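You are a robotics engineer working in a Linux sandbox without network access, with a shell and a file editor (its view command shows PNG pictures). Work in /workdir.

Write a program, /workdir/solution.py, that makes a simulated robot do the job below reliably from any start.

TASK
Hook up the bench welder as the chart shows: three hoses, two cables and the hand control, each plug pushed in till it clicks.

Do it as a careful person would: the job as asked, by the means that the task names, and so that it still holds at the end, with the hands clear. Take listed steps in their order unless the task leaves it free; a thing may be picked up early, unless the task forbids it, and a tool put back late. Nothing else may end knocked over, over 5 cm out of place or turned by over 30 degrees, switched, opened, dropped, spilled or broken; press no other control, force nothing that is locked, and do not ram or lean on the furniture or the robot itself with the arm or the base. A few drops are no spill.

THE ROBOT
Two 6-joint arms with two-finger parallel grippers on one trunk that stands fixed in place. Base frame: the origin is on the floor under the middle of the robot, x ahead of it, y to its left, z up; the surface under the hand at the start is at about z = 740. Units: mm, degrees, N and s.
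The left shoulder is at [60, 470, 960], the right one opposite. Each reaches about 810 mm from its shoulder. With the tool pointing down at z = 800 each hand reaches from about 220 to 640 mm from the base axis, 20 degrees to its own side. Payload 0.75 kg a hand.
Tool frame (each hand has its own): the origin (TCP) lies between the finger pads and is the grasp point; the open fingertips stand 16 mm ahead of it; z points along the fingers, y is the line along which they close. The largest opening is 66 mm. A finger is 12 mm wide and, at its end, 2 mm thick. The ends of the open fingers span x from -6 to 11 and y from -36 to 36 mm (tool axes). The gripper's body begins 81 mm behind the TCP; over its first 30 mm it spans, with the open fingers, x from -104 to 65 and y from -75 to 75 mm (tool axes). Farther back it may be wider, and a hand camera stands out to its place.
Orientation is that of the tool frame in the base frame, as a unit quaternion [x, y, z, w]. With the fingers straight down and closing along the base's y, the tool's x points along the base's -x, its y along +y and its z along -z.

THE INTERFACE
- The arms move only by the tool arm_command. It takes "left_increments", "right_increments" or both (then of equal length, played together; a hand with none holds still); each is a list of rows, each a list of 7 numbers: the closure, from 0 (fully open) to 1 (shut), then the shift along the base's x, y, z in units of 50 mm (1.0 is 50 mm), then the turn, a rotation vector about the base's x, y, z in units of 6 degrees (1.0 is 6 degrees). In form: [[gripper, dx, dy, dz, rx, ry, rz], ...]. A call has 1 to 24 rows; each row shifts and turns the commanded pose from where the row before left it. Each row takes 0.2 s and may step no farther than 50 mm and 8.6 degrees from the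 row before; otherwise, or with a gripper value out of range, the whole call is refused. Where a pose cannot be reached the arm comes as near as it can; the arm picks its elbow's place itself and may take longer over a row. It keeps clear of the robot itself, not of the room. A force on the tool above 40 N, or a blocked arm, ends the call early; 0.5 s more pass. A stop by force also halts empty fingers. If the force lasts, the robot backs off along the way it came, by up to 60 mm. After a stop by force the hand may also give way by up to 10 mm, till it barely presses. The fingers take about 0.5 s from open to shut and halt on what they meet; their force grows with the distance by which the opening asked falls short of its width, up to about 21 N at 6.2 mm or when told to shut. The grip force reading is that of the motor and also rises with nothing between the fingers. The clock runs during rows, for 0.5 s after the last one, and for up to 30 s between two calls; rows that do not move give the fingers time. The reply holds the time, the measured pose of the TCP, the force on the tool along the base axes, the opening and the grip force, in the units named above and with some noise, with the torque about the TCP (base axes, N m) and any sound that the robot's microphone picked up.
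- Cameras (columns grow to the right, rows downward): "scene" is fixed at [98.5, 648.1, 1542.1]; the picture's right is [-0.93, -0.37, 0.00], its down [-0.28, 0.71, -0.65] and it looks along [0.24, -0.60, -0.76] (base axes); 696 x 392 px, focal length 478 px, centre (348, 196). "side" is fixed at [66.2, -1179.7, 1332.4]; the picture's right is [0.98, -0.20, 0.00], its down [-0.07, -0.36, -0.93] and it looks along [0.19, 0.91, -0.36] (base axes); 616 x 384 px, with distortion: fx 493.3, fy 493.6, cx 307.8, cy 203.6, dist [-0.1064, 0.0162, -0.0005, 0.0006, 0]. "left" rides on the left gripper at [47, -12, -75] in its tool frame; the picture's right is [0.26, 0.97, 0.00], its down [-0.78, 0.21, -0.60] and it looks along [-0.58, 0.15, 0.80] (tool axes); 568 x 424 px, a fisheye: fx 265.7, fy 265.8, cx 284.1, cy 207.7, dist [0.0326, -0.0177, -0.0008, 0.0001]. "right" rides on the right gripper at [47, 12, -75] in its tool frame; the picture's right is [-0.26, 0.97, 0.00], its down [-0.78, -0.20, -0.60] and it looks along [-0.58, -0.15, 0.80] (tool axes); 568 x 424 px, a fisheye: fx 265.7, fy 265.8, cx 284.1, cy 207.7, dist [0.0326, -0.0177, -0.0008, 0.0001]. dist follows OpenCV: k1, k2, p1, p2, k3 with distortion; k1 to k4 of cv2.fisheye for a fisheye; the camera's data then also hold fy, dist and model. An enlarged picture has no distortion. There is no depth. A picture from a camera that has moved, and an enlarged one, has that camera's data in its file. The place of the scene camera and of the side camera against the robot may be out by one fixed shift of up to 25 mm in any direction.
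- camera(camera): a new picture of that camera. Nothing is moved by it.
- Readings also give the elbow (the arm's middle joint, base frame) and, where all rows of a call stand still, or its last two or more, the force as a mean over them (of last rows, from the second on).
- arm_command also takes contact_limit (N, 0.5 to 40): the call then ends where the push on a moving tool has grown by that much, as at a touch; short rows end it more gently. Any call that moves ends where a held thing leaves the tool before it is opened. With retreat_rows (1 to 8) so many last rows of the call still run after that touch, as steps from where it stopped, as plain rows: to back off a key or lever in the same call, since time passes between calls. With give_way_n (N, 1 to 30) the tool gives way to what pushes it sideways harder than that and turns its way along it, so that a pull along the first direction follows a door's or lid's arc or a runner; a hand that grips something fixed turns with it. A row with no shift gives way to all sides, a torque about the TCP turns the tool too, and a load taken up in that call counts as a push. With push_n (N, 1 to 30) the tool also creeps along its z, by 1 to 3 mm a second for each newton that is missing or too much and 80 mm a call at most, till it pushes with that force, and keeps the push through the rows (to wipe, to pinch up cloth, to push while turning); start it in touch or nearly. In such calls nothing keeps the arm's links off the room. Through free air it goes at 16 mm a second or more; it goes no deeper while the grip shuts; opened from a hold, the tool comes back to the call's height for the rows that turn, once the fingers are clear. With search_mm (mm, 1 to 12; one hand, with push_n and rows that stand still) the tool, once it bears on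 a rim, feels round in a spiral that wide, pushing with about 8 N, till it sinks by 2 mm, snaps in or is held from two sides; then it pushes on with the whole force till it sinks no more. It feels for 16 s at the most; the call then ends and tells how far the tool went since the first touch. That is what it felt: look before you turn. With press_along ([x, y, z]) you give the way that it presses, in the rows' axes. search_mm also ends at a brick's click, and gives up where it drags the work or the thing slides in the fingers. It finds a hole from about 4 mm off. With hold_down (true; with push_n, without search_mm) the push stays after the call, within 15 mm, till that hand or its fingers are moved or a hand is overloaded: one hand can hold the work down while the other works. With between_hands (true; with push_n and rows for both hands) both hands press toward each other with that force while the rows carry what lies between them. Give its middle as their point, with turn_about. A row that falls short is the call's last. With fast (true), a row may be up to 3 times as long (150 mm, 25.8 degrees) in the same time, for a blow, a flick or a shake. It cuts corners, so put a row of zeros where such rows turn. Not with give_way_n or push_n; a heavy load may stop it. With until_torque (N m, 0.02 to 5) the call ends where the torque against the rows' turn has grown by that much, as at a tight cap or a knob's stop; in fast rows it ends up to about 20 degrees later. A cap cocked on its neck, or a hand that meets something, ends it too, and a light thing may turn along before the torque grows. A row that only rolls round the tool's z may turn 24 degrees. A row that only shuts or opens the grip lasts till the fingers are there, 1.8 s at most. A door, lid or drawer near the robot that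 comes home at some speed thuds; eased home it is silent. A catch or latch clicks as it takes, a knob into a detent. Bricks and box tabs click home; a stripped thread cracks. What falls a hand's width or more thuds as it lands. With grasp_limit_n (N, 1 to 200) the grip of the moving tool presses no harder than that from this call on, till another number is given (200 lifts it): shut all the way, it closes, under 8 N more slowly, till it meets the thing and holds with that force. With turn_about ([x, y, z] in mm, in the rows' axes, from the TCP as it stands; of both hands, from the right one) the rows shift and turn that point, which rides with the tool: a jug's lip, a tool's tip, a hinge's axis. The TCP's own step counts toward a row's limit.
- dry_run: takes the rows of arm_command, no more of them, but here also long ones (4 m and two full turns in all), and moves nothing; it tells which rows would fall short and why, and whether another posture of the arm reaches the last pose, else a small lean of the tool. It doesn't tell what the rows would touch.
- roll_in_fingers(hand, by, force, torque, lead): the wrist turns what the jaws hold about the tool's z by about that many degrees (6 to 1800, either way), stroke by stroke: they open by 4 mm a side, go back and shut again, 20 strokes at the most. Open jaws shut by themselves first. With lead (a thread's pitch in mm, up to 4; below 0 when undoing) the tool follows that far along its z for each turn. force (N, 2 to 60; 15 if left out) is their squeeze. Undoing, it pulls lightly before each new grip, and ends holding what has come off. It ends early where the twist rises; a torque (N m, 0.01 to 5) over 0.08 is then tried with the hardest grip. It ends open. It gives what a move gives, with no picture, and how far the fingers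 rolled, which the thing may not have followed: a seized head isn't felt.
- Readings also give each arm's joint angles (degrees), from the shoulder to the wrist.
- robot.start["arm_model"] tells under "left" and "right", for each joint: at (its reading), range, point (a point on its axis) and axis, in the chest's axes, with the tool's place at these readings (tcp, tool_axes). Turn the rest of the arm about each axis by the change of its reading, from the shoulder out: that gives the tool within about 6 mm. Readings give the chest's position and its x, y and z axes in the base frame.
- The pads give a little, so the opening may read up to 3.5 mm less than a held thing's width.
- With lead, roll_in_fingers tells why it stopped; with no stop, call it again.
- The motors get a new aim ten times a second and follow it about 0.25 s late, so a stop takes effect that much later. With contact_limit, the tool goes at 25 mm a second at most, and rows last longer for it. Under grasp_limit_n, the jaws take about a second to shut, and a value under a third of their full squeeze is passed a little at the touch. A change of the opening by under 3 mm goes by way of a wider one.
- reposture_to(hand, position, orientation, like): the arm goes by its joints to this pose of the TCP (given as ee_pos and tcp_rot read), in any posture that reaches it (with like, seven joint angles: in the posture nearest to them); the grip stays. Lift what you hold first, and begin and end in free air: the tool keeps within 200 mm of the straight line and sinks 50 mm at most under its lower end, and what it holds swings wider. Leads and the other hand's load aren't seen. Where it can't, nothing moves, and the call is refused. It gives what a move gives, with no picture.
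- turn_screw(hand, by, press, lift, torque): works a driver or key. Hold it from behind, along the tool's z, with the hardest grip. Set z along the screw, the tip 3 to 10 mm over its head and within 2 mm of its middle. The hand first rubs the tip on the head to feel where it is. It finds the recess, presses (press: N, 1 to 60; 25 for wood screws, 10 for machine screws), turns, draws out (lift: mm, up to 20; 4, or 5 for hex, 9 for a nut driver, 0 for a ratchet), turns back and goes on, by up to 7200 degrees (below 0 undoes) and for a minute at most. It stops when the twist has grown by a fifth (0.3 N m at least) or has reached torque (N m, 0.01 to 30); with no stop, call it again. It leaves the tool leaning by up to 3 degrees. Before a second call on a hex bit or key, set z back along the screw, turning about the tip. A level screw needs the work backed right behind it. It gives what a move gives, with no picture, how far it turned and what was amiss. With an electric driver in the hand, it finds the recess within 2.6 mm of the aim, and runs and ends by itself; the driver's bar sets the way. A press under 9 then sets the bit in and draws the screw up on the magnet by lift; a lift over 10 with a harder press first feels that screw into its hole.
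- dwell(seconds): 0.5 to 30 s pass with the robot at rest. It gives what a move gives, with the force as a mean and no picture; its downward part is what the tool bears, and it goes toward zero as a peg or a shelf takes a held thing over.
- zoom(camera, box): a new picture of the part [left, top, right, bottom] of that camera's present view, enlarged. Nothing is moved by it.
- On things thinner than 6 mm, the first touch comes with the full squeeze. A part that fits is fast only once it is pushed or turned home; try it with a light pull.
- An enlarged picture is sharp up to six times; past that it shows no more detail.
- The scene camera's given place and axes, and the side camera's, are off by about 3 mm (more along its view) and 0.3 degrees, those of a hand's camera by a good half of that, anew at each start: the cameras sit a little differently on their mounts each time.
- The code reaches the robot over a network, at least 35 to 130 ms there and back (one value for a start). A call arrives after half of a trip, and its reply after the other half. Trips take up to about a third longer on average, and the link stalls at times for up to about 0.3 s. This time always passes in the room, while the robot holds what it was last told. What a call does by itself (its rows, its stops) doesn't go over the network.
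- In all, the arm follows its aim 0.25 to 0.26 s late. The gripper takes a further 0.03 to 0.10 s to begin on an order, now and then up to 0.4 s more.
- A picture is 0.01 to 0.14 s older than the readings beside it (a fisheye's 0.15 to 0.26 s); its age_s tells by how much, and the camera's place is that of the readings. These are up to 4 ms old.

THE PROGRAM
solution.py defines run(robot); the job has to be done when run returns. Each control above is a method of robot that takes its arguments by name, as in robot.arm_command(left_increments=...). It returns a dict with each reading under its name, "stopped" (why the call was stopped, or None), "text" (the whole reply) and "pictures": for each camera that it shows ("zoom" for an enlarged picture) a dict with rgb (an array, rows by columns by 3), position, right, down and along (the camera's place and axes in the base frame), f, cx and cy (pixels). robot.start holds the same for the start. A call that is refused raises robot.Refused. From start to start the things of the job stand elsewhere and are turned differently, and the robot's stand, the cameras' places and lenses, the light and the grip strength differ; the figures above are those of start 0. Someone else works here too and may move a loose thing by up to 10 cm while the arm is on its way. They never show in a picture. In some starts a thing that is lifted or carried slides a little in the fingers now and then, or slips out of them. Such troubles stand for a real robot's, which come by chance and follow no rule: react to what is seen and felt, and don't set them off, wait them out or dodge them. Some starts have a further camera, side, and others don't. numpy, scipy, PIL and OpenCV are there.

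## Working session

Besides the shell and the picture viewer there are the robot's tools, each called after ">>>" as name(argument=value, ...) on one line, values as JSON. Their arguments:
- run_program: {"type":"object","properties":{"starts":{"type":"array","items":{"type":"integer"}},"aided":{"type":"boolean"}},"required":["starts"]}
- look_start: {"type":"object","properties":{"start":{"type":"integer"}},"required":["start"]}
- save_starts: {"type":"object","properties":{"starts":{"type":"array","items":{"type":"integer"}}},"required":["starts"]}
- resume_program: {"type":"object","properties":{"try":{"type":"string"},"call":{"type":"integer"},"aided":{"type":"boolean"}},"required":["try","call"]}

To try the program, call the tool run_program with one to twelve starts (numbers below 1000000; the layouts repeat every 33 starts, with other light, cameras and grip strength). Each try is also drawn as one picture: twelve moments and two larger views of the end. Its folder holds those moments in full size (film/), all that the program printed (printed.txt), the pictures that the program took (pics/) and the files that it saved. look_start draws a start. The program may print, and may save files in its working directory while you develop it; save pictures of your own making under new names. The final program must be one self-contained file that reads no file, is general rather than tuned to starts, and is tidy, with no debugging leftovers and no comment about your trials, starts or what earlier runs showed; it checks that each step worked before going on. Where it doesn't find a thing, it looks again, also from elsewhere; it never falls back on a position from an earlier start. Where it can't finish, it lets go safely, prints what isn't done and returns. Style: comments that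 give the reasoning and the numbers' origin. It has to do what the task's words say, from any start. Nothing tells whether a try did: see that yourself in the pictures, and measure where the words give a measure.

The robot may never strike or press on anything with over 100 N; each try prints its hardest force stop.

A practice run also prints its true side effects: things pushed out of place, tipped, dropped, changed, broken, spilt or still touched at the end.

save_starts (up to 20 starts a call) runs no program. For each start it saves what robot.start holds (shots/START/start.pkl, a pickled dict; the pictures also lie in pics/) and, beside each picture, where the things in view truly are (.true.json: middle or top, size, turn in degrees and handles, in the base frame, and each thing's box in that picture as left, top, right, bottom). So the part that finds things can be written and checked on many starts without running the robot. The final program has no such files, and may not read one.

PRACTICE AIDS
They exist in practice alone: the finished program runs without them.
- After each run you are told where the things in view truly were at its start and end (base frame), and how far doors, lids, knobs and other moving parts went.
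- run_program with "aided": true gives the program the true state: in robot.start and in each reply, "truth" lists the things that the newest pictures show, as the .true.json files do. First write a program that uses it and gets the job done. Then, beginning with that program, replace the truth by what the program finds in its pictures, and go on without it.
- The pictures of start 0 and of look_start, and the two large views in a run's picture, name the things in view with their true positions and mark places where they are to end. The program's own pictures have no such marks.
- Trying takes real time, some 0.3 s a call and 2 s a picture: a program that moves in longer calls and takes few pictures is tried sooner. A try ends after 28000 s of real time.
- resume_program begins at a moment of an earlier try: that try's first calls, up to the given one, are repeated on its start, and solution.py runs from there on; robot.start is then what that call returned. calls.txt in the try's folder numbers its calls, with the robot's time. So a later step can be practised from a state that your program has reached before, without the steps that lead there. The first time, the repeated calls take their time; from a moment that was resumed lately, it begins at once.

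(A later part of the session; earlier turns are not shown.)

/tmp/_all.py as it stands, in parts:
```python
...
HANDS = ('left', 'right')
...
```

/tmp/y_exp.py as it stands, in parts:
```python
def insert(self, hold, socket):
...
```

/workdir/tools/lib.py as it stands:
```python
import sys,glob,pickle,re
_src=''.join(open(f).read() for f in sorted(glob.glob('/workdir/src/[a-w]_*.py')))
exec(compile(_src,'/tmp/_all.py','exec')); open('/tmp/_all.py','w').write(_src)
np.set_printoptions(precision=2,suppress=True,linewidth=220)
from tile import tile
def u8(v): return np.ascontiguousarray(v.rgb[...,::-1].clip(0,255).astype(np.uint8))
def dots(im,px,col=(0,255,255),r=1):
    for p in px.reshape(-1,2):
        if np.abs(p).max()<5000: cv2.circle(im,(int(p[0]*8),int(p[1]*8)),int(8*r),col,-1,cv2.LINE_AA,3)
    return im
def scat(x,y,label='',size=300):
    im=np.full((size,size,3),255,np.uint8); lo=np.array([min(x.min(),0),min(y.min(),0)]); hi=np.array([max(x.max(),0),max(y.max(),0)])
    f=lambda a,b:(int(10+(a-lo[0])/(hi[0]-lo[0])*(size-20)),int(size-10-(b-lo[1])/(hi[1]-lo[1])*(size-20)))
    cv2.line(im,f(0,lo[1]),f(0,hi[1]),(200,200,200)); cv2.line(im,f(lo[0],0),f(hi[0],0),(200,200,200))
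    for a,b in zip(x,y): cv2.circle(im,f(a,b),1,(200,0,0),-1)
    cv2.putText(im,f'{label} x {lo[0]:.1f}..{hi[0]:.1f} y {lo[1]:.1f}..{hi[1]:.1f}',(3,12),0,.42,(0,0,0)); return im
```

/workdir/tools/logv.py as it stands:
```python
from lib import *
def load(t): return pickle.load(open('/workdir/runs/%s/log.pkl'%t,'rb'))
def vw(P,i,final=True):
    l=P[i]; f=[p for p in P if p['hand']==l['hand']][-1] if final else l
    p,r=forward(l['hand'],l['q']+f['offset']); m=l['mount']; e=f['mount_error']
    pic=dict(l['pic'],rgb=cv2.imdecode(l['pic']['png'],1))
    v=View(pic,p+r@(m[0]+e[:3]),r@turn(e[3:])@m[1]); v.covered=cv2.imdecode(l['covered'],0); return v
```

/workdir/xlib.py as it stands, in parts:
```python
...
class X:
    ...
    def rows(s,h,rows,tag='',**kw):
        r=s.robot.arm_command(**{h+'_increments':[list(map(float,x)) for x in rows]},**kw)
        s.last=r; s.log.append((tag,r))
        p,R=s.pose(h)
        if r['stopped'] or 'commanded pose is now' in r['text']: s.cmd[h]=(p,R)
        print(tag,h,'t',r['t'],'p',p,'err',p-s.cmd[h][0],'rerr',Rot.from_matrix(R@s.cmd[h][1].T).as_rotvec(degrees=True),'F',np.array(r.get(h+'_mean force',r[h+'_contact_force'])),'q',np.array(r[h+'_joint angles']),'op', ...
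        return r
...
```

View /workdir/v/a.png

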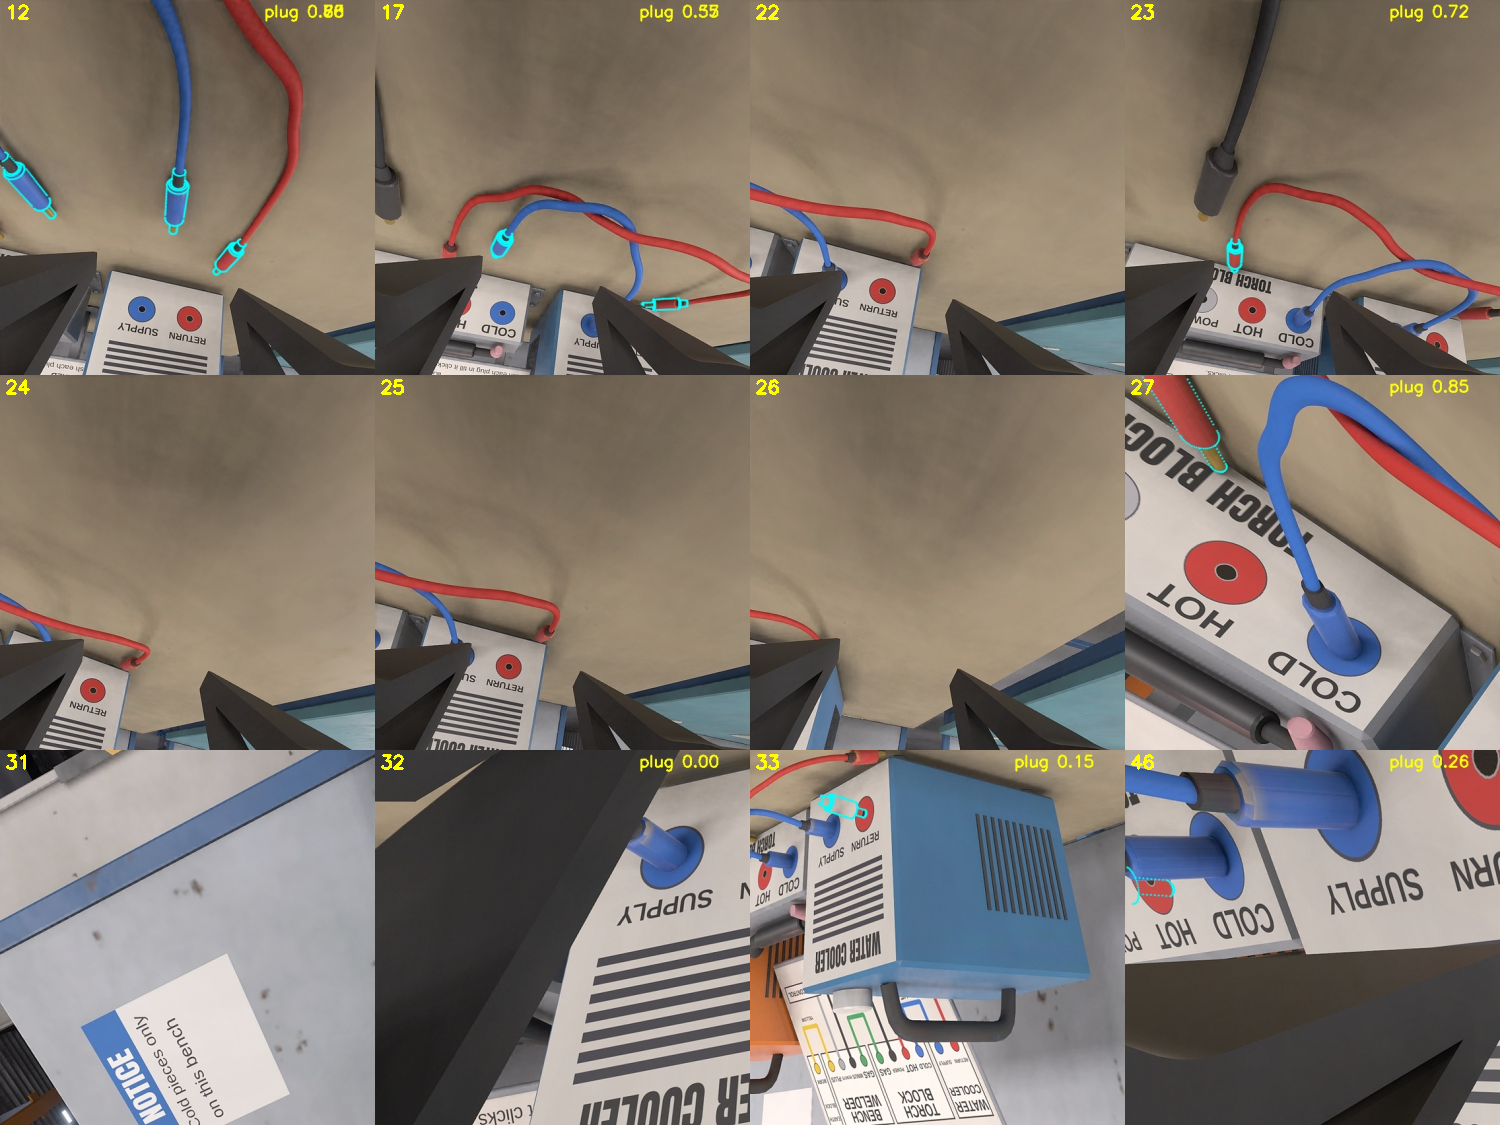

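```bash
cd /workdir/tools && cat > /tmp/t.py <<'E'
import sys; sys.path.insert(0,'/workdir/tools')
from logv import *
P,C=load('029_start22')
for n in range(95,130):
    name,k,r=C[n-1]
    if name!='arm_command': continue
    h='left' if 'left_increments' in k else 'right'; rows=np.array(k[h+'_increments'])
    print(n,h[0],len(rows),(rows[:,1:4].sum(0)*50).round(),np.round(r[h+'_ee_pos']),np.round(r[h+'_joint angles']),round(r['t']))
print(list(C[104][2].keys()))
E
python3 /tmp/t.py | sed -E 's/ +/ /g'; grep -E '^ *(99|10[0-9]) ' ../runs/029_start22/calls.txt | cut -c1-250
```

```text
95 l 11 [-73. 229. -1.] [285. 434. 865.] [ 34. -21. 0. 164. 110. -31. -72.] 162
97 l 13 [55. 10. 3.] [334. 444. 863.] [ 12. -13. 0. 165. 26. -19. -20.] 165
99 l 18 [-58. 113. -7.] [277. 552. 859.] [ -42. -19. 0. 163. -111. -27. 72.] 170
101 l 2 [ 2. -0. 3.] [278. 553. 860.] [ -42. -19. 0. 162. -112. -27. 73.] 172
102 l 4 [0. 0. 0.] [279. 553. 862.] [ -42. -19. 0. 162. -111. -28. 72.] 173
103 l 5 [-29. 4. 40.] [251. 557. 897.] [ -51. -34. 0. 161. -133. -40. 91.] 175
104 l 24 [ 139. -344. -38.] [284. 484. 896.] [-38. -30. 0. 173. -84. -40. 58.] 177
105 l 6 [ 24. -43. -4.] [305. 442. 888.] [ 0. -30. 0. 167. -71. -9. 84.] 179
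107 l 13 [-75. 271. 4.] [233. 710. 894.] [ -87. 8. 0. 136. -119. -68. 60.] 183
109 l 24 [-93. 127. 24.] [136. 971. 919.] [-101. 53. 0. 57. -120. -104. 100.] 187
110 l 24 [ 30. -367. -24.] [142. 888. 906.] [ -98. 42. 0. 75. -135. -105. 74.] 189
111 l 2 [0. 0. 0.] [141. 888. 906.] [ -98. 42. 0. 75. -135. -105. 74.] 190
113 l 24 [-56. 312. 35.] [141. 888. 906.] [ -98. 42. 0. 75. -135. -105. 73.] 192
114 l 24 [-65. 311. 7.] [ 108. 1050. 908.] [-105. 70. 0. 42. -90. -100. 124.] 195
115 l 24 [ 63. -185. -14.] [ 107. 1051. 908.] [-105. 70. 0. 41. -90. -100. 124.] 196
116 l 24 [ 96. -308. -18.] [128. 987. 901.] [-103. 59. 0. 57. -108. -104. 102.] 198
117 l 13 [ 42. -130. -11.] [169. 856. 901.] [-100. 24. 0. 111. -117. -75. 106.] 201
119 l 24 [-144. 508. 33.] [ 120. 1037. 912.] [-103. 70. 0. 31. -103. -105. 130.] 204
120 l 24 [ 21. -166. -15.] [ 120. 1037. 913.] [-103. 70. 0. 31. -103. -105. 130.] 205
121 l 15 [ 47. -222. -18.] [ 120. 1037. 913.] [-103. 70. 0. 31. -103. -105. 129.] 206
123 l 24 [-66. 296. 24.] [ 120. 1037. 912.] [-103. 70. 0. 31. -103. -105. 129.] 209
124 l 24 [-65. 296. 23.] [ 119. 1047. 912.] [-104. 70. 0. 33. -100. -102. 130.] 210
125 l 24 [ 41. -89. -9.] [ 119. 1047. 912.] [-104. 70. 0. 33. -100. -102. 130.] 211
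126 l 24 [ 115. -347. -25.] [232. 700. 895.] [ -68. -8. 0. 136. -151. -48. 80.] 216
127 l 24 [ 175. -309. -81.] [280. 564. 890.] [ -25. -23. 0. 150. -175. -36. 122.] 219
128 l 2 [0. 0. 0.] [280. 563. 890.] [ -25. -23. 0. 150. -175. -36. 122.] 220
['stopped', 't', 'left_ee_pos', 'left_tcp_rot', 'left_contact_force', 'left_mean force', 'left_moment', 'left_opening', 'left_finger_force', 'left_joint angles', 'left_elbow', 'right_ee_pos', 'right_tcp_rot', 'right_contact_force', 'right_mean force', 'right_moment', 'right_opening', 'right_finger_force', 'right_joint angles', 'right_elbow', "left joints allow a turn about the tool's z of", 'chest position', 'chest axes']
99 170.0 s arm_command
100 170.2 s zoom
101 171.5 s arm_command
102 173.1 s arm_command
103 174.8 s arm_command
104 176.9 s arm_command
105 178.7 s arm_command
106 178.9 s zoom
107 182.6 s arm_command
108 182.7 s zoom
109 186.9 s arm_command
```

```bash
cd /workdir/tools && python3 - <<'E'
from logv import *
P,C=load('029_start22')
rows=C[103][1]['left_increments']
open('/workdir/solution.py','w').write(f'''
def run(robot):
    r=robot.arm_command(left_increments={np.round(rows,4).tolist()})
    print(r['text'][:900]); print(list(r))
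    r=robot.arm_command(left_increments=[[0.15,0,0,0,0,0,0]]*2)
    print(r['text'][:200])
    r=robot.arm_command(left_increments=[[0.15,-0.15,0,0,0,0,0]]*4)
    print(r['text'][:500])
''')
E
```

```text
(no output)
```

>>> resume_program(try="029_start22", call=103)

```text
start 22: the program ran to its end; ended at 177 s after 3 calls; force stops 0; side effects: none; picture: runs/030_start22/film.png
truly, at the start (base frame, mm): blue hose middle [311.0, 319.0, 748.0]; blue plug middle [378.0, 394.0, 748.0], turned -81.0 degrees; blue plug middle [402.0, 279.0, 749.0], turned -74.0 degrees; red hose middle [325.0, 331.0, 746.0]; red plug middle [425.0, 463.0, 748.0], turned -90.0 degrees; red plug middle [459.0, 214.0, 748.0], turned -85.0 degrees; green hose middle [371.0, -19.0, 744.0]; green plug middle [431.0, 55.0, 747.0], turned -75.0 degrees; green plug middle [460.0, -54.0, 747.0], turned -75.0 degrees; black cable middle [259.0, 80.0, 744.0]; black plug middle [407.0, 152.0, 751.0], turned -108.0 degrees; black plug middle [334.0, -67.0, 751.0], turned -108.0 degrees; yellow cable middle [315.0, -331.0, 745.0]; yellow plug middle [348.0, -229.0, 751.0], turned -58.0 degrees; yellow plug middle [421.0, -346.0, 751.0], turned -58.0 degrees; grey lead middle [326.0, -138.0, 745.0]
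truly, at the end (base frame, mm): blue hose middle [414.0, 323.0, 789.0]; blue plug middle [484.0, 387.0, 795.0], turned -90.0 degrees; blue plug middle [506.0, 265.0, 795.0], turned -90.0 degrees; red hose middle [392.0, 325.0, 772.0]; red plug middle [473.0, 483.0, 751.0], turned -87.0 degrees; red plug middle [491.0, 172.0, 748.0], turned -87.0 degrees; green hose middle [371.0, -19.0, 744.0]; green plug middle [431.0, 55.0, 747.0], turned -75.0 degrees; green plug middle [460.0, -54.0, 747.0], turned -75.0 degrees; black cable middle [259.0, 80.0, 744.0]; black plug middle [407.0, 152.0, 751.0], turned -108.0 degrees; black plug middle [334.0, -67.0, 751.0], turned -108.0 degrees; yellow cable middle [315.0, -331.0, 745.0]; yellow plug middle [348.0, -229.0, 751.0], turned -58.0 degrees; yellow plug middle [421.0, -346.0, 751.0], turned -58.0 degrees; grey lead middle [326.0, -138.0, 745.0]
t: 174.5
left_ee_pos: [284.2, 484.7, 895.9]
left_tcp_rot: [0.02, 0.886, -0.092, 0.453]
left_contact_force: [1.3, -0.2, 2.8]
left_moment: [0.16, 0.21, 0.04]
left_opening: 66.1
left_finger_force: 0.0
left_joint angles: [-38.5, -30.1, 0.0, 173.0, -84.5, -40.0, 57.4]
left_elbow: [-15.6, 408.6, 1248.0]
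left hand out of reach, approached as far as the arm can: row 7 (row 7: the arm would meet the robot's body; short by 15.0 mm and 2.0 degrees)
right_ee_pos: [314.5, -410.7, 897.5]
right_tcp_rot: [0.019, 0.888, -0.009, 0.46]
right_contact_force: [-0.2, 0.4, -0.2]
right_moment: [0.02, -0.01, 0.01]
right_opening: 65.9
right_finger_force: 0.0
right_joint angles: [35.9, -21.7, 0.0, 167.5, 67.8, -33.1, -39.5]
right_elbow: [13.4, -504.3, 1262.7]
left joints allow a turn about the tool's z of: [60.0, -40.0]
chest position: [0.1, 0.0, 960.0]
chest axes: [[1.0, 0.0, 0.0], [0.0, 1.0, 0.0], [0.0, 0.0, 1.0]
['stopped', 'text', 't', 'left_ee_pos', 'left_tcp_rot', 'left_contact_force', 'left_moment', 'left_opening', 'left_finger_force', 'left_joint angles', 'left_elbow', 'left hand out of reach, approached as far as the arm can', 'right_ee_pos', 'right_tcp_rot', 'right_contact_force', 'right_moment', 'right_opening', 'right_finger_force', 'right_joint angles', 'right_elbow', "left joints allow a turn about the tool's z of", 'chest position', 'chest axes', 'pictures']
t: 175.7
left_ee_pos: [284.7, 483.6, 896.1]
left_tcp_rot: [0.02, 0.885, -0.094, 0.456]
left_contact_force: [-0.2, 3.3, 2.6]
left_mean force: [0.25, 0.4, 3.38]
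left_moment: [-0.1, -0.13, -0.23]
left_op
t: 176.6
left_ee_pos: [284.4, 483.4, 895.9]
left_tcp_rot: [0.02, 0.885, -0.094, 0.455]
left_contact_force: [0.6, 1.5, 3.0]
left_moment: [-0.01, -0.02, -0.11]
left_opening: 56.1
left_finger_force: 0.1
left_joint angles: [-38.0, -29.9, 0.0, 173.2, -83.3, -40.0, 56.6]
left_elbow: [-15.5, 411.1, 1248.2]
left hand out of reach, approached as far as the arm can: row 1 (row 1: the arm would meet the robot's body; short by 7.0 mm and 0.0 degrees)
right_ee_pos: [314.5, -410.7, 897.6]
right_tcp_rot: [0.01
```

```bash
cd /workdir/tools && python3 - <<'E'
from logv import *
import collections
keys=collections.Counter()
for d in sorted(glob.glob('/workdir/runs/02[6-9]_start*')):
    t=d.split('/')[-1]; P,C=load(t); hits=[]
    for n,(name,k,r) in enumerate(C):
        keys.update(r.keys())
        for a in r:
            if 'reach' in a: hits.append((n+1,a[:5],str(r[a])[:95],np.round(r[a.split()[0]+'_joint angles'])))
    print(t,len(hits))
    for h in hits[:3]: print('    ',*h)
print([k for k in keys if keys[k]<3000])
mx=[]
for d in sorted(glob.glob('/workdir/runs/02[6-9]_start*')):
    if d.endswith('22'): continue
    P,C=load(d.split('/')[-1])
    q=np.array([r[h+'_joint angles'] for n,k,r in C for h in HANDS if h+'_joint angles' in r]); mx.append((q[:,3].max(),q[:,1].min(),np.abs(q[:,0]).max()))
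print(np.array(mx).T)
E
```

```text
026_start0 0
026_start5 0
027_start1 0
027_start13 0
027_start2 0
027_start3 0
028_start13 0
028_start16 0
028_start19 0
028_start24 2
     557 right row 8 (row 8: the arm would meet the robot's body; short by 15.0 mm and 1.0 degrees) [ 71. -24.   0. 166. 126. -43. -67.]
     566 right row 5 (row 5: the arm would meet the robot's body; short by 6.0 mm and 1.0 degrees) [ 25.  -8.   0. 175. -21. -44.   2.]
029_start20 0
029_start22 82
     104 left  row 7 (row 7: the arm would meet the robot's body; short by 15.0 mm and 2.0 degrees) [-38. -30.   0. 173. -84. -40.  58.]
     109 left  row 15 (row 15: joint 5 at its end (1 is at the shoulder); short by 12.0 mm and 4.0 degrees) [-101.   53.    0.   57. -120. -104.  100.]
     110 left  row 6 (row 6: joint 5 at its end (1 is at the shoulder); short by 15.0 mm and 6.0 degrees) [ -98.   42.    0.   75. -135. -105.   74.]
029_start24 0
029_start26 0
029_start6 0
["right joints allow a turn about the tool's z of", '1.74 times; it has an f, cx and cy of its own', '1.86 times; it has an f, cx and cy of its own', '1.80 times; it has an f, cx and cy of its own', '1.82 times; it has an f, cx and cy of its own', '1.77 times; it has an f, cx and cy of its own', '1.84 times; it has an f, cx and cy of its own', '1.87 times; it has an f, cx and cy of its own', '1.85 times; it has an f, cx and cy of its own', '1.18 times; it has an f, cx and cy of its own', '2.38 times; it has an f, cx and cy of its own', '3.07 times; it has an f, cx and cy of its own', '3.73 times; it has an f, cx and cy of its own', '3.71 times; it has an f, cx and cy of its own', 'heard', '3.44 times; it has an f, cx and cy of its own', '1.19 times; it has an f, cx and cy of its own', '2.37 times; it has an f, cx and cy of its own', '3.14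 times; it has an f, cx and cy of its own', '3.65 times; it has an f, cx and cy of its own', '3.40 times; it has an f, cx and cy of its own', '1.13 times; it has an f, cx and cy of its own', '2.15 times; it has an f, cx and cy of its own', '3.18 times; it has an f, cx and cy of its own', '3.56 times; it has an f, cx and cy of its own', '3.70 times; it has an f, cx and cy of its own', '3.36 times; it has an f, cx and cy of its own', '1.17 times; it has an f, cx and cy of its own', '2.34 times; it has an f, cx and cy of its own', '3.10 times; it has an f, cx and cy of its own', '3.72 times; it has an f, cx and cy of its own', '3.64 times; it has an f, cx and cy of its own', '1.20 times; it has an f, cx and cy of its own', '2.33 times; it has an f, cx and cy of its own', '3.61 times; it has an f, cx and cy of its own', '3.37 times; it has an f, cx and cy of its own', '1.26 times; it has an f, cx and cy of its own', '2.54 times; it has an f, cx and cy of its own', '2.86 times; it has an f, cx and cy of its own', '3.62 times; it has an f, cx and cy of its own', '3.68 times; it has an f, cx and cy of its own', '3.28 times; it has an f, cx and cy of its own', '2.20 times; it has an f, cx and cy of its own', '3.06 times; it has an f, cx and cy of its own', '3.39 times; it has an f, cx and cy of its own', '3.43 times; it has an f, cx and cy of its own', '3.46 times; it has an f, cx and cy of its own', '1.29 times; it has an f, cx and cy of its own', 'stops so far', 'stopped in row 4 (right hand)', '2.21 times; it has an f, cx and cy of its own', '1.35 times; it has an f, cx and cy of its own', '2.40 times; it has an f, cx and cy of its own', '3.66 times; it has an f, cx and cy of its own', '3.12 times; it has an f, cx and cy of its own', '1.27 times; it has an f, cx and cy of its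 own', '2.41 times; it has an f, cx and cy of its own', '2.95 times; it has an f, cx and cy of its own', '3.49 times; it has an f, cx and cy of its own', '1.23 times; it has an f, cx and cy of its own', '2.22 times; it has an f, cx and cy of its own', '2.93 times; it has an f, cx and cy of its own', '3.50 times; it has an f, cx and cy of its own', '3.47 times; it has an f, cx and cy of its own', '1.89 times; it has an f, cx and cy of its own', '1.81 times; it has an f, cx and cy of its own', '1.78 times; it has an f, cx and cy of its own', '1.73 times; it has an f, cx and cy of its own', '1.75 times; it has an f, cx and cy of its own', '1.83 times; it has an f, cx and cy of its own', '1.24 times; it has an f, cx and cy of its own', '2.57 times; it has an f, cx and cy of its own', '3.15 times; it has an f, cx and cy of its own', '3.57 times; it has an f, cx and cy of its own', '3.08 times; it has an f, cx and cy of its own', '3.48 times; it has an f, cx and cy of its own', '1.22 times; it has an f, cx and cy of its own', '2.28 times; it has an f, cx and cy of its own', '3.52 times; it has an f, cx and cy of its own', '3.54 times; it has an f, cx and cy of its own', '2.44 times; it has an f, cx and cy of its own', '3.09 times; it has an f, cx and cy of its own', '3.59 times; it has an f, cx and cy of its own', '1.16 times; it has an f, cx and cy of its own', '2.55 times; it has an f, cx and cy of its own', '3.02 times; it has an f, cx and cy of its own', '3.42 times; it has an f, cx and cy of its own', '3.34 times; it has an f, cx and cy of its own', '1.15 times; it has an f, cx and cy of its own', '2.99 times; it has an f, cx and cy of its own', '3.76 times; it has an f, cx and cy of its own', '3.74 times; it has an f, cx and cy of its own', '2.30 times; it has an f, cx and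 cy of its own', '2.97 times; it has an f, cx and cy of its own', '3.51 times; it has an f, cx and cy of its own', '2.26 times; it has an f, cx and cy of its own', '3.58 times; it has an f, cx and cy of its own', '3.53 times; it has an f, cx and cy of its own', '2.36 times; it has an f, cx and cy of its own', '3.41 times; it has an f, cx and cy of its own', '2.18 times; it has an f, cx and cy of its own', '3.82 times; it has an f, cx and cy of its own', '2.51 times; it has an f, cx and cy of its own', '2.50 times; it has an f, cx and cy of its own', '3.11 times; it has an f, cx and cy of its own', '3.75 times; it has an f, cx and cy of its own', '3.03 times; it has an f, cx and cy of its own', '2.53 times; it has an f, cx and cy of its own', '2.32 times; it has an f, cx and cy of its own', '3.21 times; it has an f, cx and cy of its own', '2.48 times; it has an f, cx and cy of its own', '2.45 times; it has an f, cx and cy of its own', '3.24 times; it has an f, cx and cy of its own', '3.63 times; it has an f, cx and cy of its own', '2.47 times; it has an f, cx and cy of its own', '1.12 times; it has an f, cx and cy of its own', '3.16 times; it has an f, cx and cy of its own', '3.80 times; it has an f, cx and cy of its own', '2.11 times; it has an f, cx and cy of its own', '3.04 times; it has an f, cx and cy of its own', '2.46 times; it has an f, cx and cy of its own', '1.14 times; it has an f, cx and cy of its own', '1.31 times; it has an f, cx and cy of its own', '2.16 times; it has an f, cx and cy of its own', '1.25 times; it has an f, cx and cy of its own', '2.35 times; it has an f, cx and cy of its own', 'stopped in row 3 (right hand)', '2.39 times; it has an f, cx and cy of its own', '3.00 times; it has an f, cx and cy of its own', '3.35 times; it has an f, cx and cy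 of its own', '2.59 times; it has an f, cx and cy of its own', '3.38 times; it has an f, cx and cy of its own', '1.21 times; it has an f, cx and cy of its own', '2.24 times; it has an f, cx and cy of its own', '2.65 times; it has an f, cx and cy of its own', '2.52 times; it has an f, cx and cy of its own', '2.49 times; it has an f, cx and cy of its own', '2.42 times; it has an f, cx and cy of its own', '1.76 times; it has an f, cx and cy of its own', '1.33 times; it has an f, cx and cy of its own', '3.67 times; it has an f, cx and cy of its own', '3.25 times; it has an f, cx and cy of its own', '2.43 times; it has an f, cx and cy of its own', '2.27 times; it has an f, cx and cy of its own', '1.30 times; it has an f, cx and cy of its own', '1.28 times; it has an f, cx and cy of its own', '1.09 times; it has an f, cx and cy of its own', '1.32 times; it has an f, cx and cy of its own', '2.82 times; it has an f, cx and cy of its own', '2.09 times; it has an f, cx and cy of its own', '2.91 times; it has an f, cx and cy of its own', '3.90 times; it has an f, cx and cy of its own', '2.56 times; it has an f, cx and cy of its own', '2.10 times; it has an f, cx and cy of its own', '2.01 times; it has an f, cx and cy of its own', '2.07 times; it has an f, cx and cy of its own', '1.11 times; it has an f, cx and cy of its own', '2.29 times; it has an f, cx and cy of its own', '1.90 times; it has an f, cx and cy of its own', '3.13 times; it has an f, cx and cy of its own', '3.83 times; it has an f, cx and cy of its own', '3.30 times; it has an f, cx and cy of its own', '3.91 times; it has an f, cx and cy of its own', '3.29 times; it has an f, cx and cy of its own', '2.19 times; it has an f, cx and cy of its own', '3.27 times; it has an f, cx and cy of its own', '2.96 times; it has an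 f, cx and cy of its own', '3.26 times; it has an f, cx and cy of its own', '2.92 times; it has an f, cx and cy of its own', '2.60 times; it has an f, cx and cy of its own', '2.66 times; it has an f, cx and cy of its own', '1.79 times; it has an f, cx and cy of its own', '1.88 times; it has an f, cx and cy of its own', '3.01 times; it has an f, cx and cy of its own', '3.23 times; it has an f, cx and cy of its own', '3.17 times; it has an f, cx and cy of its own', '3.69 times; it has an f, cx and cy of its own', '3.31 times; it has an f, cx and cy of its own', '3.86 times; it has an f, cx and cy of its own', '2.58 times; it has an f, cx and cy of its own', '2.63 times; it has an f, cx and cy of its own', '2.23 times; it has an f, cx and cy of its own', '2.61 times; it has an f, cx and cy of its own', '1.34 times; it has an f, cx and cy of its own', '2.25 times; it has an f, cx and cy of its own', '2.94 times; it has an f, cx and cy of its own', '2.17 times; it has an f, cx and cy of its own', '3.60 times; it has an f, cx and cy of its own', '2.31 times; it has an f, cx and cy of its own', '2.81 times; it has an f, cx and cy of its own', '3.20 times; it has an f, cx and cy of its own', '3.19 times; it has an f, cx and cy of its own', '2.67 times; it has an f, cx and cy of its own', '3.32 times; it has an f, cx and cy of its own', '3.55 times; it has an f, cx and cy of its own', '3.22 times; it has an f, cx and cy of its own', '3.81 times; it has an f, cx and cy of its own', '3.79 times; it has an f, cx and cy of its own', '3.78 times; it has an f, cx and cy of its own', '2.80 times; it has an f, cx and cy of its own', 'stopped in row 4 (left hand)', 'stopped in row 7 (left hand)', 'stopped in row 6 (left hand)', '2.98 times; it has an f, cx and cy of its own', 'right hand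 out of reach, approached as far as the arm can', '1.10 times; it has an f, cx and cy of its own', 'stopped in row 11 (right hand)', '4.09 times; it has an f, cx and cy of its own', '3.85 times; it has an f, cx and cy of its own', '2.88 times; it has an f, cx and cy of its own', '2.75 times; it has an f, cx and cy of its own', '2.64 times; it has an f, cx and cy of its own', '2.74 times; it has an f, cx and cy of its own', '2.62 times; it has an f, cx and cy of its own', '2.14 times; it has an f, cx and cy of its own', '2.08 times; it has an f, cx and cy of its own', 'left hand out of reach, approached as far as the arm can', '2.76 times; it has an f, cx and cy of its own', '2.73 times; it has an f, cx and cy of its own', '4.16 times; it has an f, cx and cy of its own', '2.87 times; it has an f, cx and cy of its own', '4.05 times; it has an f, cx and cy of its own', '3.89 times; it has an f, cx and cy of its own', '1.48 times; it has an f, cx and cy of its own', '1.46 times; it has an f, cx and cy of its own', '3.33 times; it has an f, cx and cy of its own', '4.57 times; it has an f, cx and cy of its own', '1.95 times; it has an f, cx and cy of its own', '1.68 times; it has an f, cx and cy of its own', 'stopped in row 13 (left hand)', '2.03 times; it has an f, cx and cy of its own', '3.87 times; it has an f, cx and cy of its own', '2.13 times; it has an f, cx and cy of its own', '2.69 times; it has an f, cx and cy of its own', '1.07 times; it has an f, cx and cy of its own', '2.89 times; it has an f, cx and cy of its own', '3.45 times; it has an f, cx and cy of its own', '3.84 times; it has an f, cx and cy of its own', '2.68 times; it has an f, cx and cy of its own', '3.05 times; it has an f, cx and cy of its own', '2.90 times; it has an f, cx and cy of its own']
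[[169.1 169.2 169.2 169.6 169.1 169.4 169.4 169.  169.  175.3 169.6 169.  169.8 169.1]
 [-24.2 -23.1 -24.2 -24.6 -24.  -23.2 -24.2 -24.  -23.8 -27.4 -23.7 -23.8 -23.2 -23.6]
 [ 75.7  74.9  75.6  75.5  74.3  74.8  75.1  74.5  77.9  89.   76.1  77.3  74.6  74. ]]
```

```bash
cd /workdir; ls; cat build.sh; wc -l src/*; cat src/a_kin.py src/b_arm.py
```

```text
__pycache__
build.sh
pics
runs
shots
solution.py
src
start0
tools
v
xlib.py
#!/bin/bash
cd /workdir
if [ "$1" = final ]; then cat src/[a-w]_*.py | grep -v '#DEV' > solution.py; else cat src/[a-x]_*.py > solution.py; fi
python3 -m py_compile solution.py && wc -l solution.py
  117 src/a_kin.py
  172 src/b_arm.py
   79 src/c_view.py
  136 src/d_ring.py
  151 src/e_bench.py
  118 src/f_plug.py
   98 src/g_find.py
  128 src/h_hold.py
  446 src/i_job.py
   69 src/x_dev.py
 1514 total
import copy

import cv2
import numpy as np
from scipy.spatial.transform import Rotation

# ---------------------------------------------------------------------------
# Kinematics.  Lengths (mm) and ranges (degrees) are those of the arm_model.
# ---------------------------------------------------------------------------
HANDS = ('left', 'right')
SENSE = {'left': -1.0, 'right': 1.0}      # the arms' roll joints turn in mirrored senses
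SHOULDER = {'left': np.array([60.0, 470.0, 960.0]), 'right': np.array([60.0, -470.0, 960.0])}
UPPER_ARM = np.array([59.5, 0.0, 300.0])
FOREARM = 300.0
WRIST_TO_TCP = 199.7
JOINT_LOW = np.array([-175.0, -104.0, 2.0, -175.0, -105.0, -175.0])
JOINT_HIGH = np.array([175.0, 70.0, 178.0, 175.0, 126.0, 175.0])
UP = np.array([0.0, 0.0, 1.0])


def rot_x(deg):
    c, s = np.cos(np.radians(deg)), np.sin(np.radians(deg))
    return np.array([[1, 0, 0], [0, c, -s], [0, s, c]])


def rot_y(deg):
    c, s = np.cos(np.radians(deg)), np.sin(np.radians(deg))
    return np.array([[c, 0, s], [0, 1, 0], [-s, 0, c]])


def rot_z(deg):
    c, s = np.cos(np.radians(deg)), np.sin(np.radians(deg))
    return np.array([[c, -s, 0], [s, c, 0], [0, 0, 1]])


def turn(rotvec_deg):
    return cv2.Rodrigues(np.radians(np.asarray(rotvec_deg, float)))[0]


def turn_between(r_from, r_to):
    return Rotation.from_matrix(r_to @ r_from.T).as_rotvec(degrees=True)


def unit(v):
    return v / np.linalg.norm(v, axis=-1, keepdims=True)


def heading(yaw):
    return rot_z(yaw)[:, 0]


def yaw_of(v):
    return np.degrees(np.arctan2(v[1], v[0]))


def tool_axes(yaw, pitch, roll=0.0):
    """Fingers down, then leaned forward by pitch, rolled about the heading, turned by yaw.

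    The hand camera then rides on the near side and looks ahead past the fingers."""
    return rot_z(yaw) @ rot_x(roll) @ rot_y(-pitch) @ np.diag([-1.0, 1.0, -1.0])


def forward(hand, q):
    """The TCP's place and axes for six joint angles."""
    s = SENSE[hand]
    r = rot_z(s * q[0]) @ rot_y(q[1])
    p = SHOULDER[hand] + r @ UPPER_ARM
    r = r @ rot_y(q[2])
    p = p + FOREARM * r[:, 2]
    r = r @ rot_z(s * q[3]) @ rot_y(q[4]) @ rot_z(s * q[5])
    return p + WRIST_TO_TCP * r[:, 2], r


def place_wrist(hand, wrist):
    """The three big joints that bring the wrist's centre to a point (nan out of reach)."""
    w = wrist - SHOULDER[hand]
    out, span = np.hypot(w[0], w[1]), np.linalg.norm(w)
    upper = np.linalg.norm(UPPER_ARM)
    crank = np.degrees(np.arctan2(UPPER_ARM[0], UPPER_ARM[2]))
    if not abs(upper - FOREARM) < span < upper + FOREARM:
        return np.full(3, np.nan)
    elbow = np.degrees(np.arccos((span ** 2 - upper ** 2 - FOREARM ** 2) / (2 * upper * FOREARM)))
    lift = np.degrees(np.arccos((span ** 2 + upper ** 2 - FOREARM ** 2) / (2 * upper * span)))
    return np.array([SENSE[hand] * yaw_of(w), np.degrees(np.arctan2(out, w[2])) - lift - crank, elbow + crank])


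def inverse(hand, p, r, bend=-1.0):
    """Joint angles for a pose.  bend is the sign of the wrist's pitch joint: -1 (hand bent up
    from the forearm) covers all the work at the bench within the joints' ranges."""
    s = SENSE[hand]
    big = place_wrist(hand, p - WRIST_TO_TCP * r[:, 2])
    m = (rot_z(s * big[0]) @ rot_y(big[1] + big[2])).T @ r
    wrist = np.degrees([s * np.arctan2(bend * m[1, 2], bend * m[0, 2]), bend * np.arccos(np.clip(m[2, 2], -1, 1)),
                        s * np.arctan2(bend * m[2, 1], -bend * m[2, 0])])
    return np.r_[big, wrist]


def bring_point(hand, q, point, goal):
    """q with its three big joints changed so that a point of the tool lies at goal."""
    q = np.array(q, float)
    for _ in range(8):
        p, r = forward(hand, q)
        miss = goal - p - r @ point
        if np.linalg.norm(miss) < 0.01:
            break
        columns = []
        for step in 0.01 * np.eye(6)[:3]:
            p2, r2 = forward(hand, q + step)
            columns.append((p2 - p + (r2 - r) @ point) / 0.01)
        q[:3] += np.clip(np.linalg.lstsq(np.array(columns).T, miss, rcond=None)[0], -15, 15)
    return q


def joint_margin(q):
    """Degrees to the nearest end of a joint's range (-inf out of reach)."""
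    return np.min(np.minimum(q - JOINT_LOW, JOINT_HIGH - q)) if np.isfinite(q).all() else -np.inf


# ---------------------------------------------------------------------------
# One arm.  Its joints are soft and stick, so each trails its command by
#     lag = sag + (way it last turned) * play.
# Both terms are learnt from every move (a Kalman filter for each joint) and are
# added to the next command.  The readings are the motors': the true angles are
# the readings plus an offset that the cameras find (see Bench).
# ---------------------------------------------------------------------------
TCP = np.zeros(3)
FULL_OPENING = 66.0
AIM_SCATTER = np.array([0.14, 0.13, 0.12, 0.5, 0.2, 0.5])
GIVE = np.array([0.8, 0.21, 0.2, 0.9, 0.4, 1.0])       # degrees that each joint yields per N m


class Setback(Exception):
    """A step didn't work out; the plug in hand is tried anew."""


class Arm:
    def __init__(self, robot, hand):
        self.robot, self.hand = robot, hand
        self.offset = np.zeros(6)
        self.closure = 0.0
        self.sounds = []
        self.way = np.zeros(6)
        self.lag = np.array([[0.0, 0.17], [-0.7, 0.5], [-0.3, 0.4], [0.0, 0.35], [0.0, 0.25], [0.0, 0.25]])
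        self.lag_cov = np.tile(np.diag([0.4 ** 2, 0.08 ** 2]), (6, 1, 1))
        self.read(robot.start)
        self.aim = self.q.copy()
        first = robot.start['pictures'][hand]
        p, r = forward(hand, self.q)
        axes = Rotation.from_matrix(np.c_[first['right'], first['down'], first['along']]).as_matrix()
        self.mount = r.T @ (first['position'] - p), r.T @ axes
        self.mount_error = np.zeros(6)
        self.lens = first['f'], np.array([first['cx'], first['cy']]), np.array(first['rgb'].shape[1::-1])

    def read(self, reply):
        """Takes the readings; the TCP's place is finer than the rounded angles, so it refines them."""
        hand = self.hand
        angles = np.delete(np.array(reply[hand + '_joint angles'], float), 2)
        self.q = bring_point(hand, angles, TCP, np.array(reply[hand + '_ee_pos'], float))
        self.opening = reply[hand + '_opening']
        self.force = np.array(reply.get(hand + '_mean force', reply[hand + '_contact_force']))
        self.stopped = reply['stopped']
        if reply.get('heard'):
            self.sounds.append(str(reply['heard']))

    def pose(self):
        """The TCP's true place and axes, as well as they are known."""
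        return forward(self.hand, self.q + self.offset)

    def where(self, point=TCP):
        p, r = self.pose()
        return p + r @ point

    def camera(self, q):
        """The true place and axes of the hand's camera at the readings q."""
        p, r = forward(self.hand, q + self.offset)
        return p + r @ (self.mount[0] + self.mount_error[:3]), r @ turn(self.mount_error[3:]) @ self.mount[1]

    def fingers(self):
        """The corners of the two wedge-shaped fingers, first the one on the camera's side."""
        p, r = self.pose()
        wedge = np.array([(x, y + self.opening / 2 + 0.5, z) for xs, ys, z in
                          (((-6, 10.5), (0, 3), 16), ((-12, 18), (2, 28), -45)) for x in xs for y in ys])
        return [p + wedge * [1, side * SENSE[self.hand], 1] @ r.T for side in (1, -1)]

    def picture(self, points, masked=2):
        """An enlarged picture that takes in the given points, as far as they lie within 42 degrees of its axis."""
        place, axes = self.camera(self.q)
        f, centre, size = self.lens
        c = (points - place) @ axes
        pixels = f * np.arctan2(np.hypot(c[:, 0], c[:, 1]), c[:, 2])[:, None] * unit(c[:, :2])
        pixels = np.clip(centre + np.clip(pixels, -195, 195), 0, size)
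        low = np.minimum(pixels.min(0), size - 100)
        box = [int(v) for v in (*low, *np.maximum(pixels.max(0), low + 100))]
        view = View(self.robot.zoom(camera=self.hand, box=box)['pictures']['zoom'], place, axes)
        for finger in self.fingers()[:masked]:
            view.cover(finger)
        dev_picture(self, view)  #DEV
        return view

    def play_rows(self, aims, still):
        """Commands a series of joint angles, one row each, and then holds the last for so many rows."""
        aims = list(aims) + [aims[-1]] * still
        while aims:
            rows, (p0, r0) = [], forward(self.hand, self.aim)
            for p, r in (forward(self.hand, aim) for aim in aims[:24]):
                rows.append([self.closure, *map(float, (p - p0) / 50), *map(float, turn_between(r0, r) / 6)])
                p0, r0 = p, r
            self.read(self.robot.arm_command(**{self.hand + '_increments': rows}))
            self.aim = self.q.copy() if self.stopped else aims[:24][-1]       # a stop commands the measured pose
            if self.stopped:
                raise Setback('the arm was stopped')
            aims = aims[24:]

    def aim_for(self, goal, start):
        """The command that brings the joints from start to goal."""
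        change = goal - start
        # A joint with next to nothing to do is parked inside its play, where it sticks.
        self.way = np.where(np.abs(change) > 0.4 * AIM_SCATTER, np.sign(change), 0.0)
        return goal + self.lag[:, 0] + self.way * self.lag[:, 1]

    def follow(self, path, speed=10.0, still=1, free=True):
        """Goes through a list of joint readings at speed mm a row; free says that nothing will be touched."""
        if not np.isfinite(path).all():
            raise Setback('the place is out of reach')
        start, aims = self.q.copy(), [self.aim]
        for last, goal in zip([start] + path, path):
            aims += self.line(aims[-1], self.aim_for(goal, last), speed)
        self.play_rows(aims[1:], still)
        if free:
            self.learn(np.abs(self.q - start).max())

    def relax(self):
        """Stays where it is, but stops pressing."""
        self.follow([self.q], 25.0, free=False)

    def press(self, goal, point, forces):
        """Goes for the readings goal and, at a point of the tool, pushes with each of the forces in turn.

        The waist is four times as soft as the elbow, so merely aiming too deep would push askew
        and jam a pin.  Instead each joint's aim leads by what it yields under its share of the force."""
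        places = np.array([[p + r @ point for p, r in (forward(self.hand, goal + self.offset + k * step) for k in (0, 1))]
                           for step in 0.01 * np.eye(6)])
        levers = (places[:, 1] - places[:, 0]) / 1000 / np.radians(0.01)
        unloaded, aims = self.aim_for(goal, self.q), [self.aim]
        for force in forces:
            aims += self.line(aims[-1], unloaded + GIVE * (levers @ force), 12.0)
        self.play_rows(aims[1:], 2)

    def line(self, q0, q1, speed):
        """Rows from q0 to q1: the wrist's joints turn evenly, which is safe near its singularity."""
        (p0, r0), (p1, r1) = forward(self.hand, q0), forward(self.hand, q1)
        count = int(max(np.linalg.norm(p1 - p0) / speed, np.linalg.norm(turn_between(r0, r1)) / 6,
                        np.abs(q1 - q0).max() / 10)) + 1
        while True:
            aims = [bring_point(self.hand, q0 + t * (q1 - q0), TCP, p0 + t * (p1 - p0))
                    for t in np.arange(1, count) / count] + [q1]
            axes = [r0] + [forward(self.hand, q)[1] for q in aims]
            if max(np.linalg.norm(turn_between(a, b)) for a, b in zip(axes, axes[1:])) < 8 or count > 99:
                return aims
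            count += 1 + count // 4

    def learn(self, travel):
        self.lag_cov[:, 0, 0] += (0.01 * travel) ** 2 + 0.01 ** 2      # the sag changes with the posture
        self.lag_cov[:, 1, 1] += (0.002 * travel) ** 2
        for i in np.flatnonzero(self.way * (np.abs(self.aim - self.q) < 3)):
            h = np.array([1.0, self.way[i]])
            gain = self.lag_cov[i] @ h / (h @ self.lag_cov[i] @ h + AIM_SCATTER[i] ** 2)
            self.lag[i] += gain * (self.aim[i] - self.q[i] - h @ self.lag[i])
            self.lag_cov[i] -= np.outer(gain, h @ self.lag_cov[i])
        self.lag[:, 1] = np.clip(self.lag[:, 1], 0.1, 1.2)

    def joints_for(self, goal, axes, point=TCP):
        """The readings at which a point of the tool truly lies at goal."""
        return inverse(self.hand, goal - axes @ point, axes) - self.offset

    def nudge(self, goal, axes, speed=10.0, free=True):
        self.follow([self.joints_for(goal, axes)], speed, free=free)

    def grip(self, opening):
        self.closure = float(np.clip(1 - opening / FULL_OPENING, 0, 1))
        self.play_rows([self.aim], 3)

    def reposture(self, q):
        """To the readings q by the robot's own joint move, which also makes the commanded pose known."""
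        p, r = forward(self.hand, q)
        like = [float(a) for a in np.insert(q, 2, 0.0)]
        self.read(self.robot.reposture_to(hand=self.hand, position=p.tolist(), like=like,
                                          orientation=Rotation.from_matrix(r).as_quat().tolist()))
        self.aim = self.q.copy() if self.stopped else q.copy()
```

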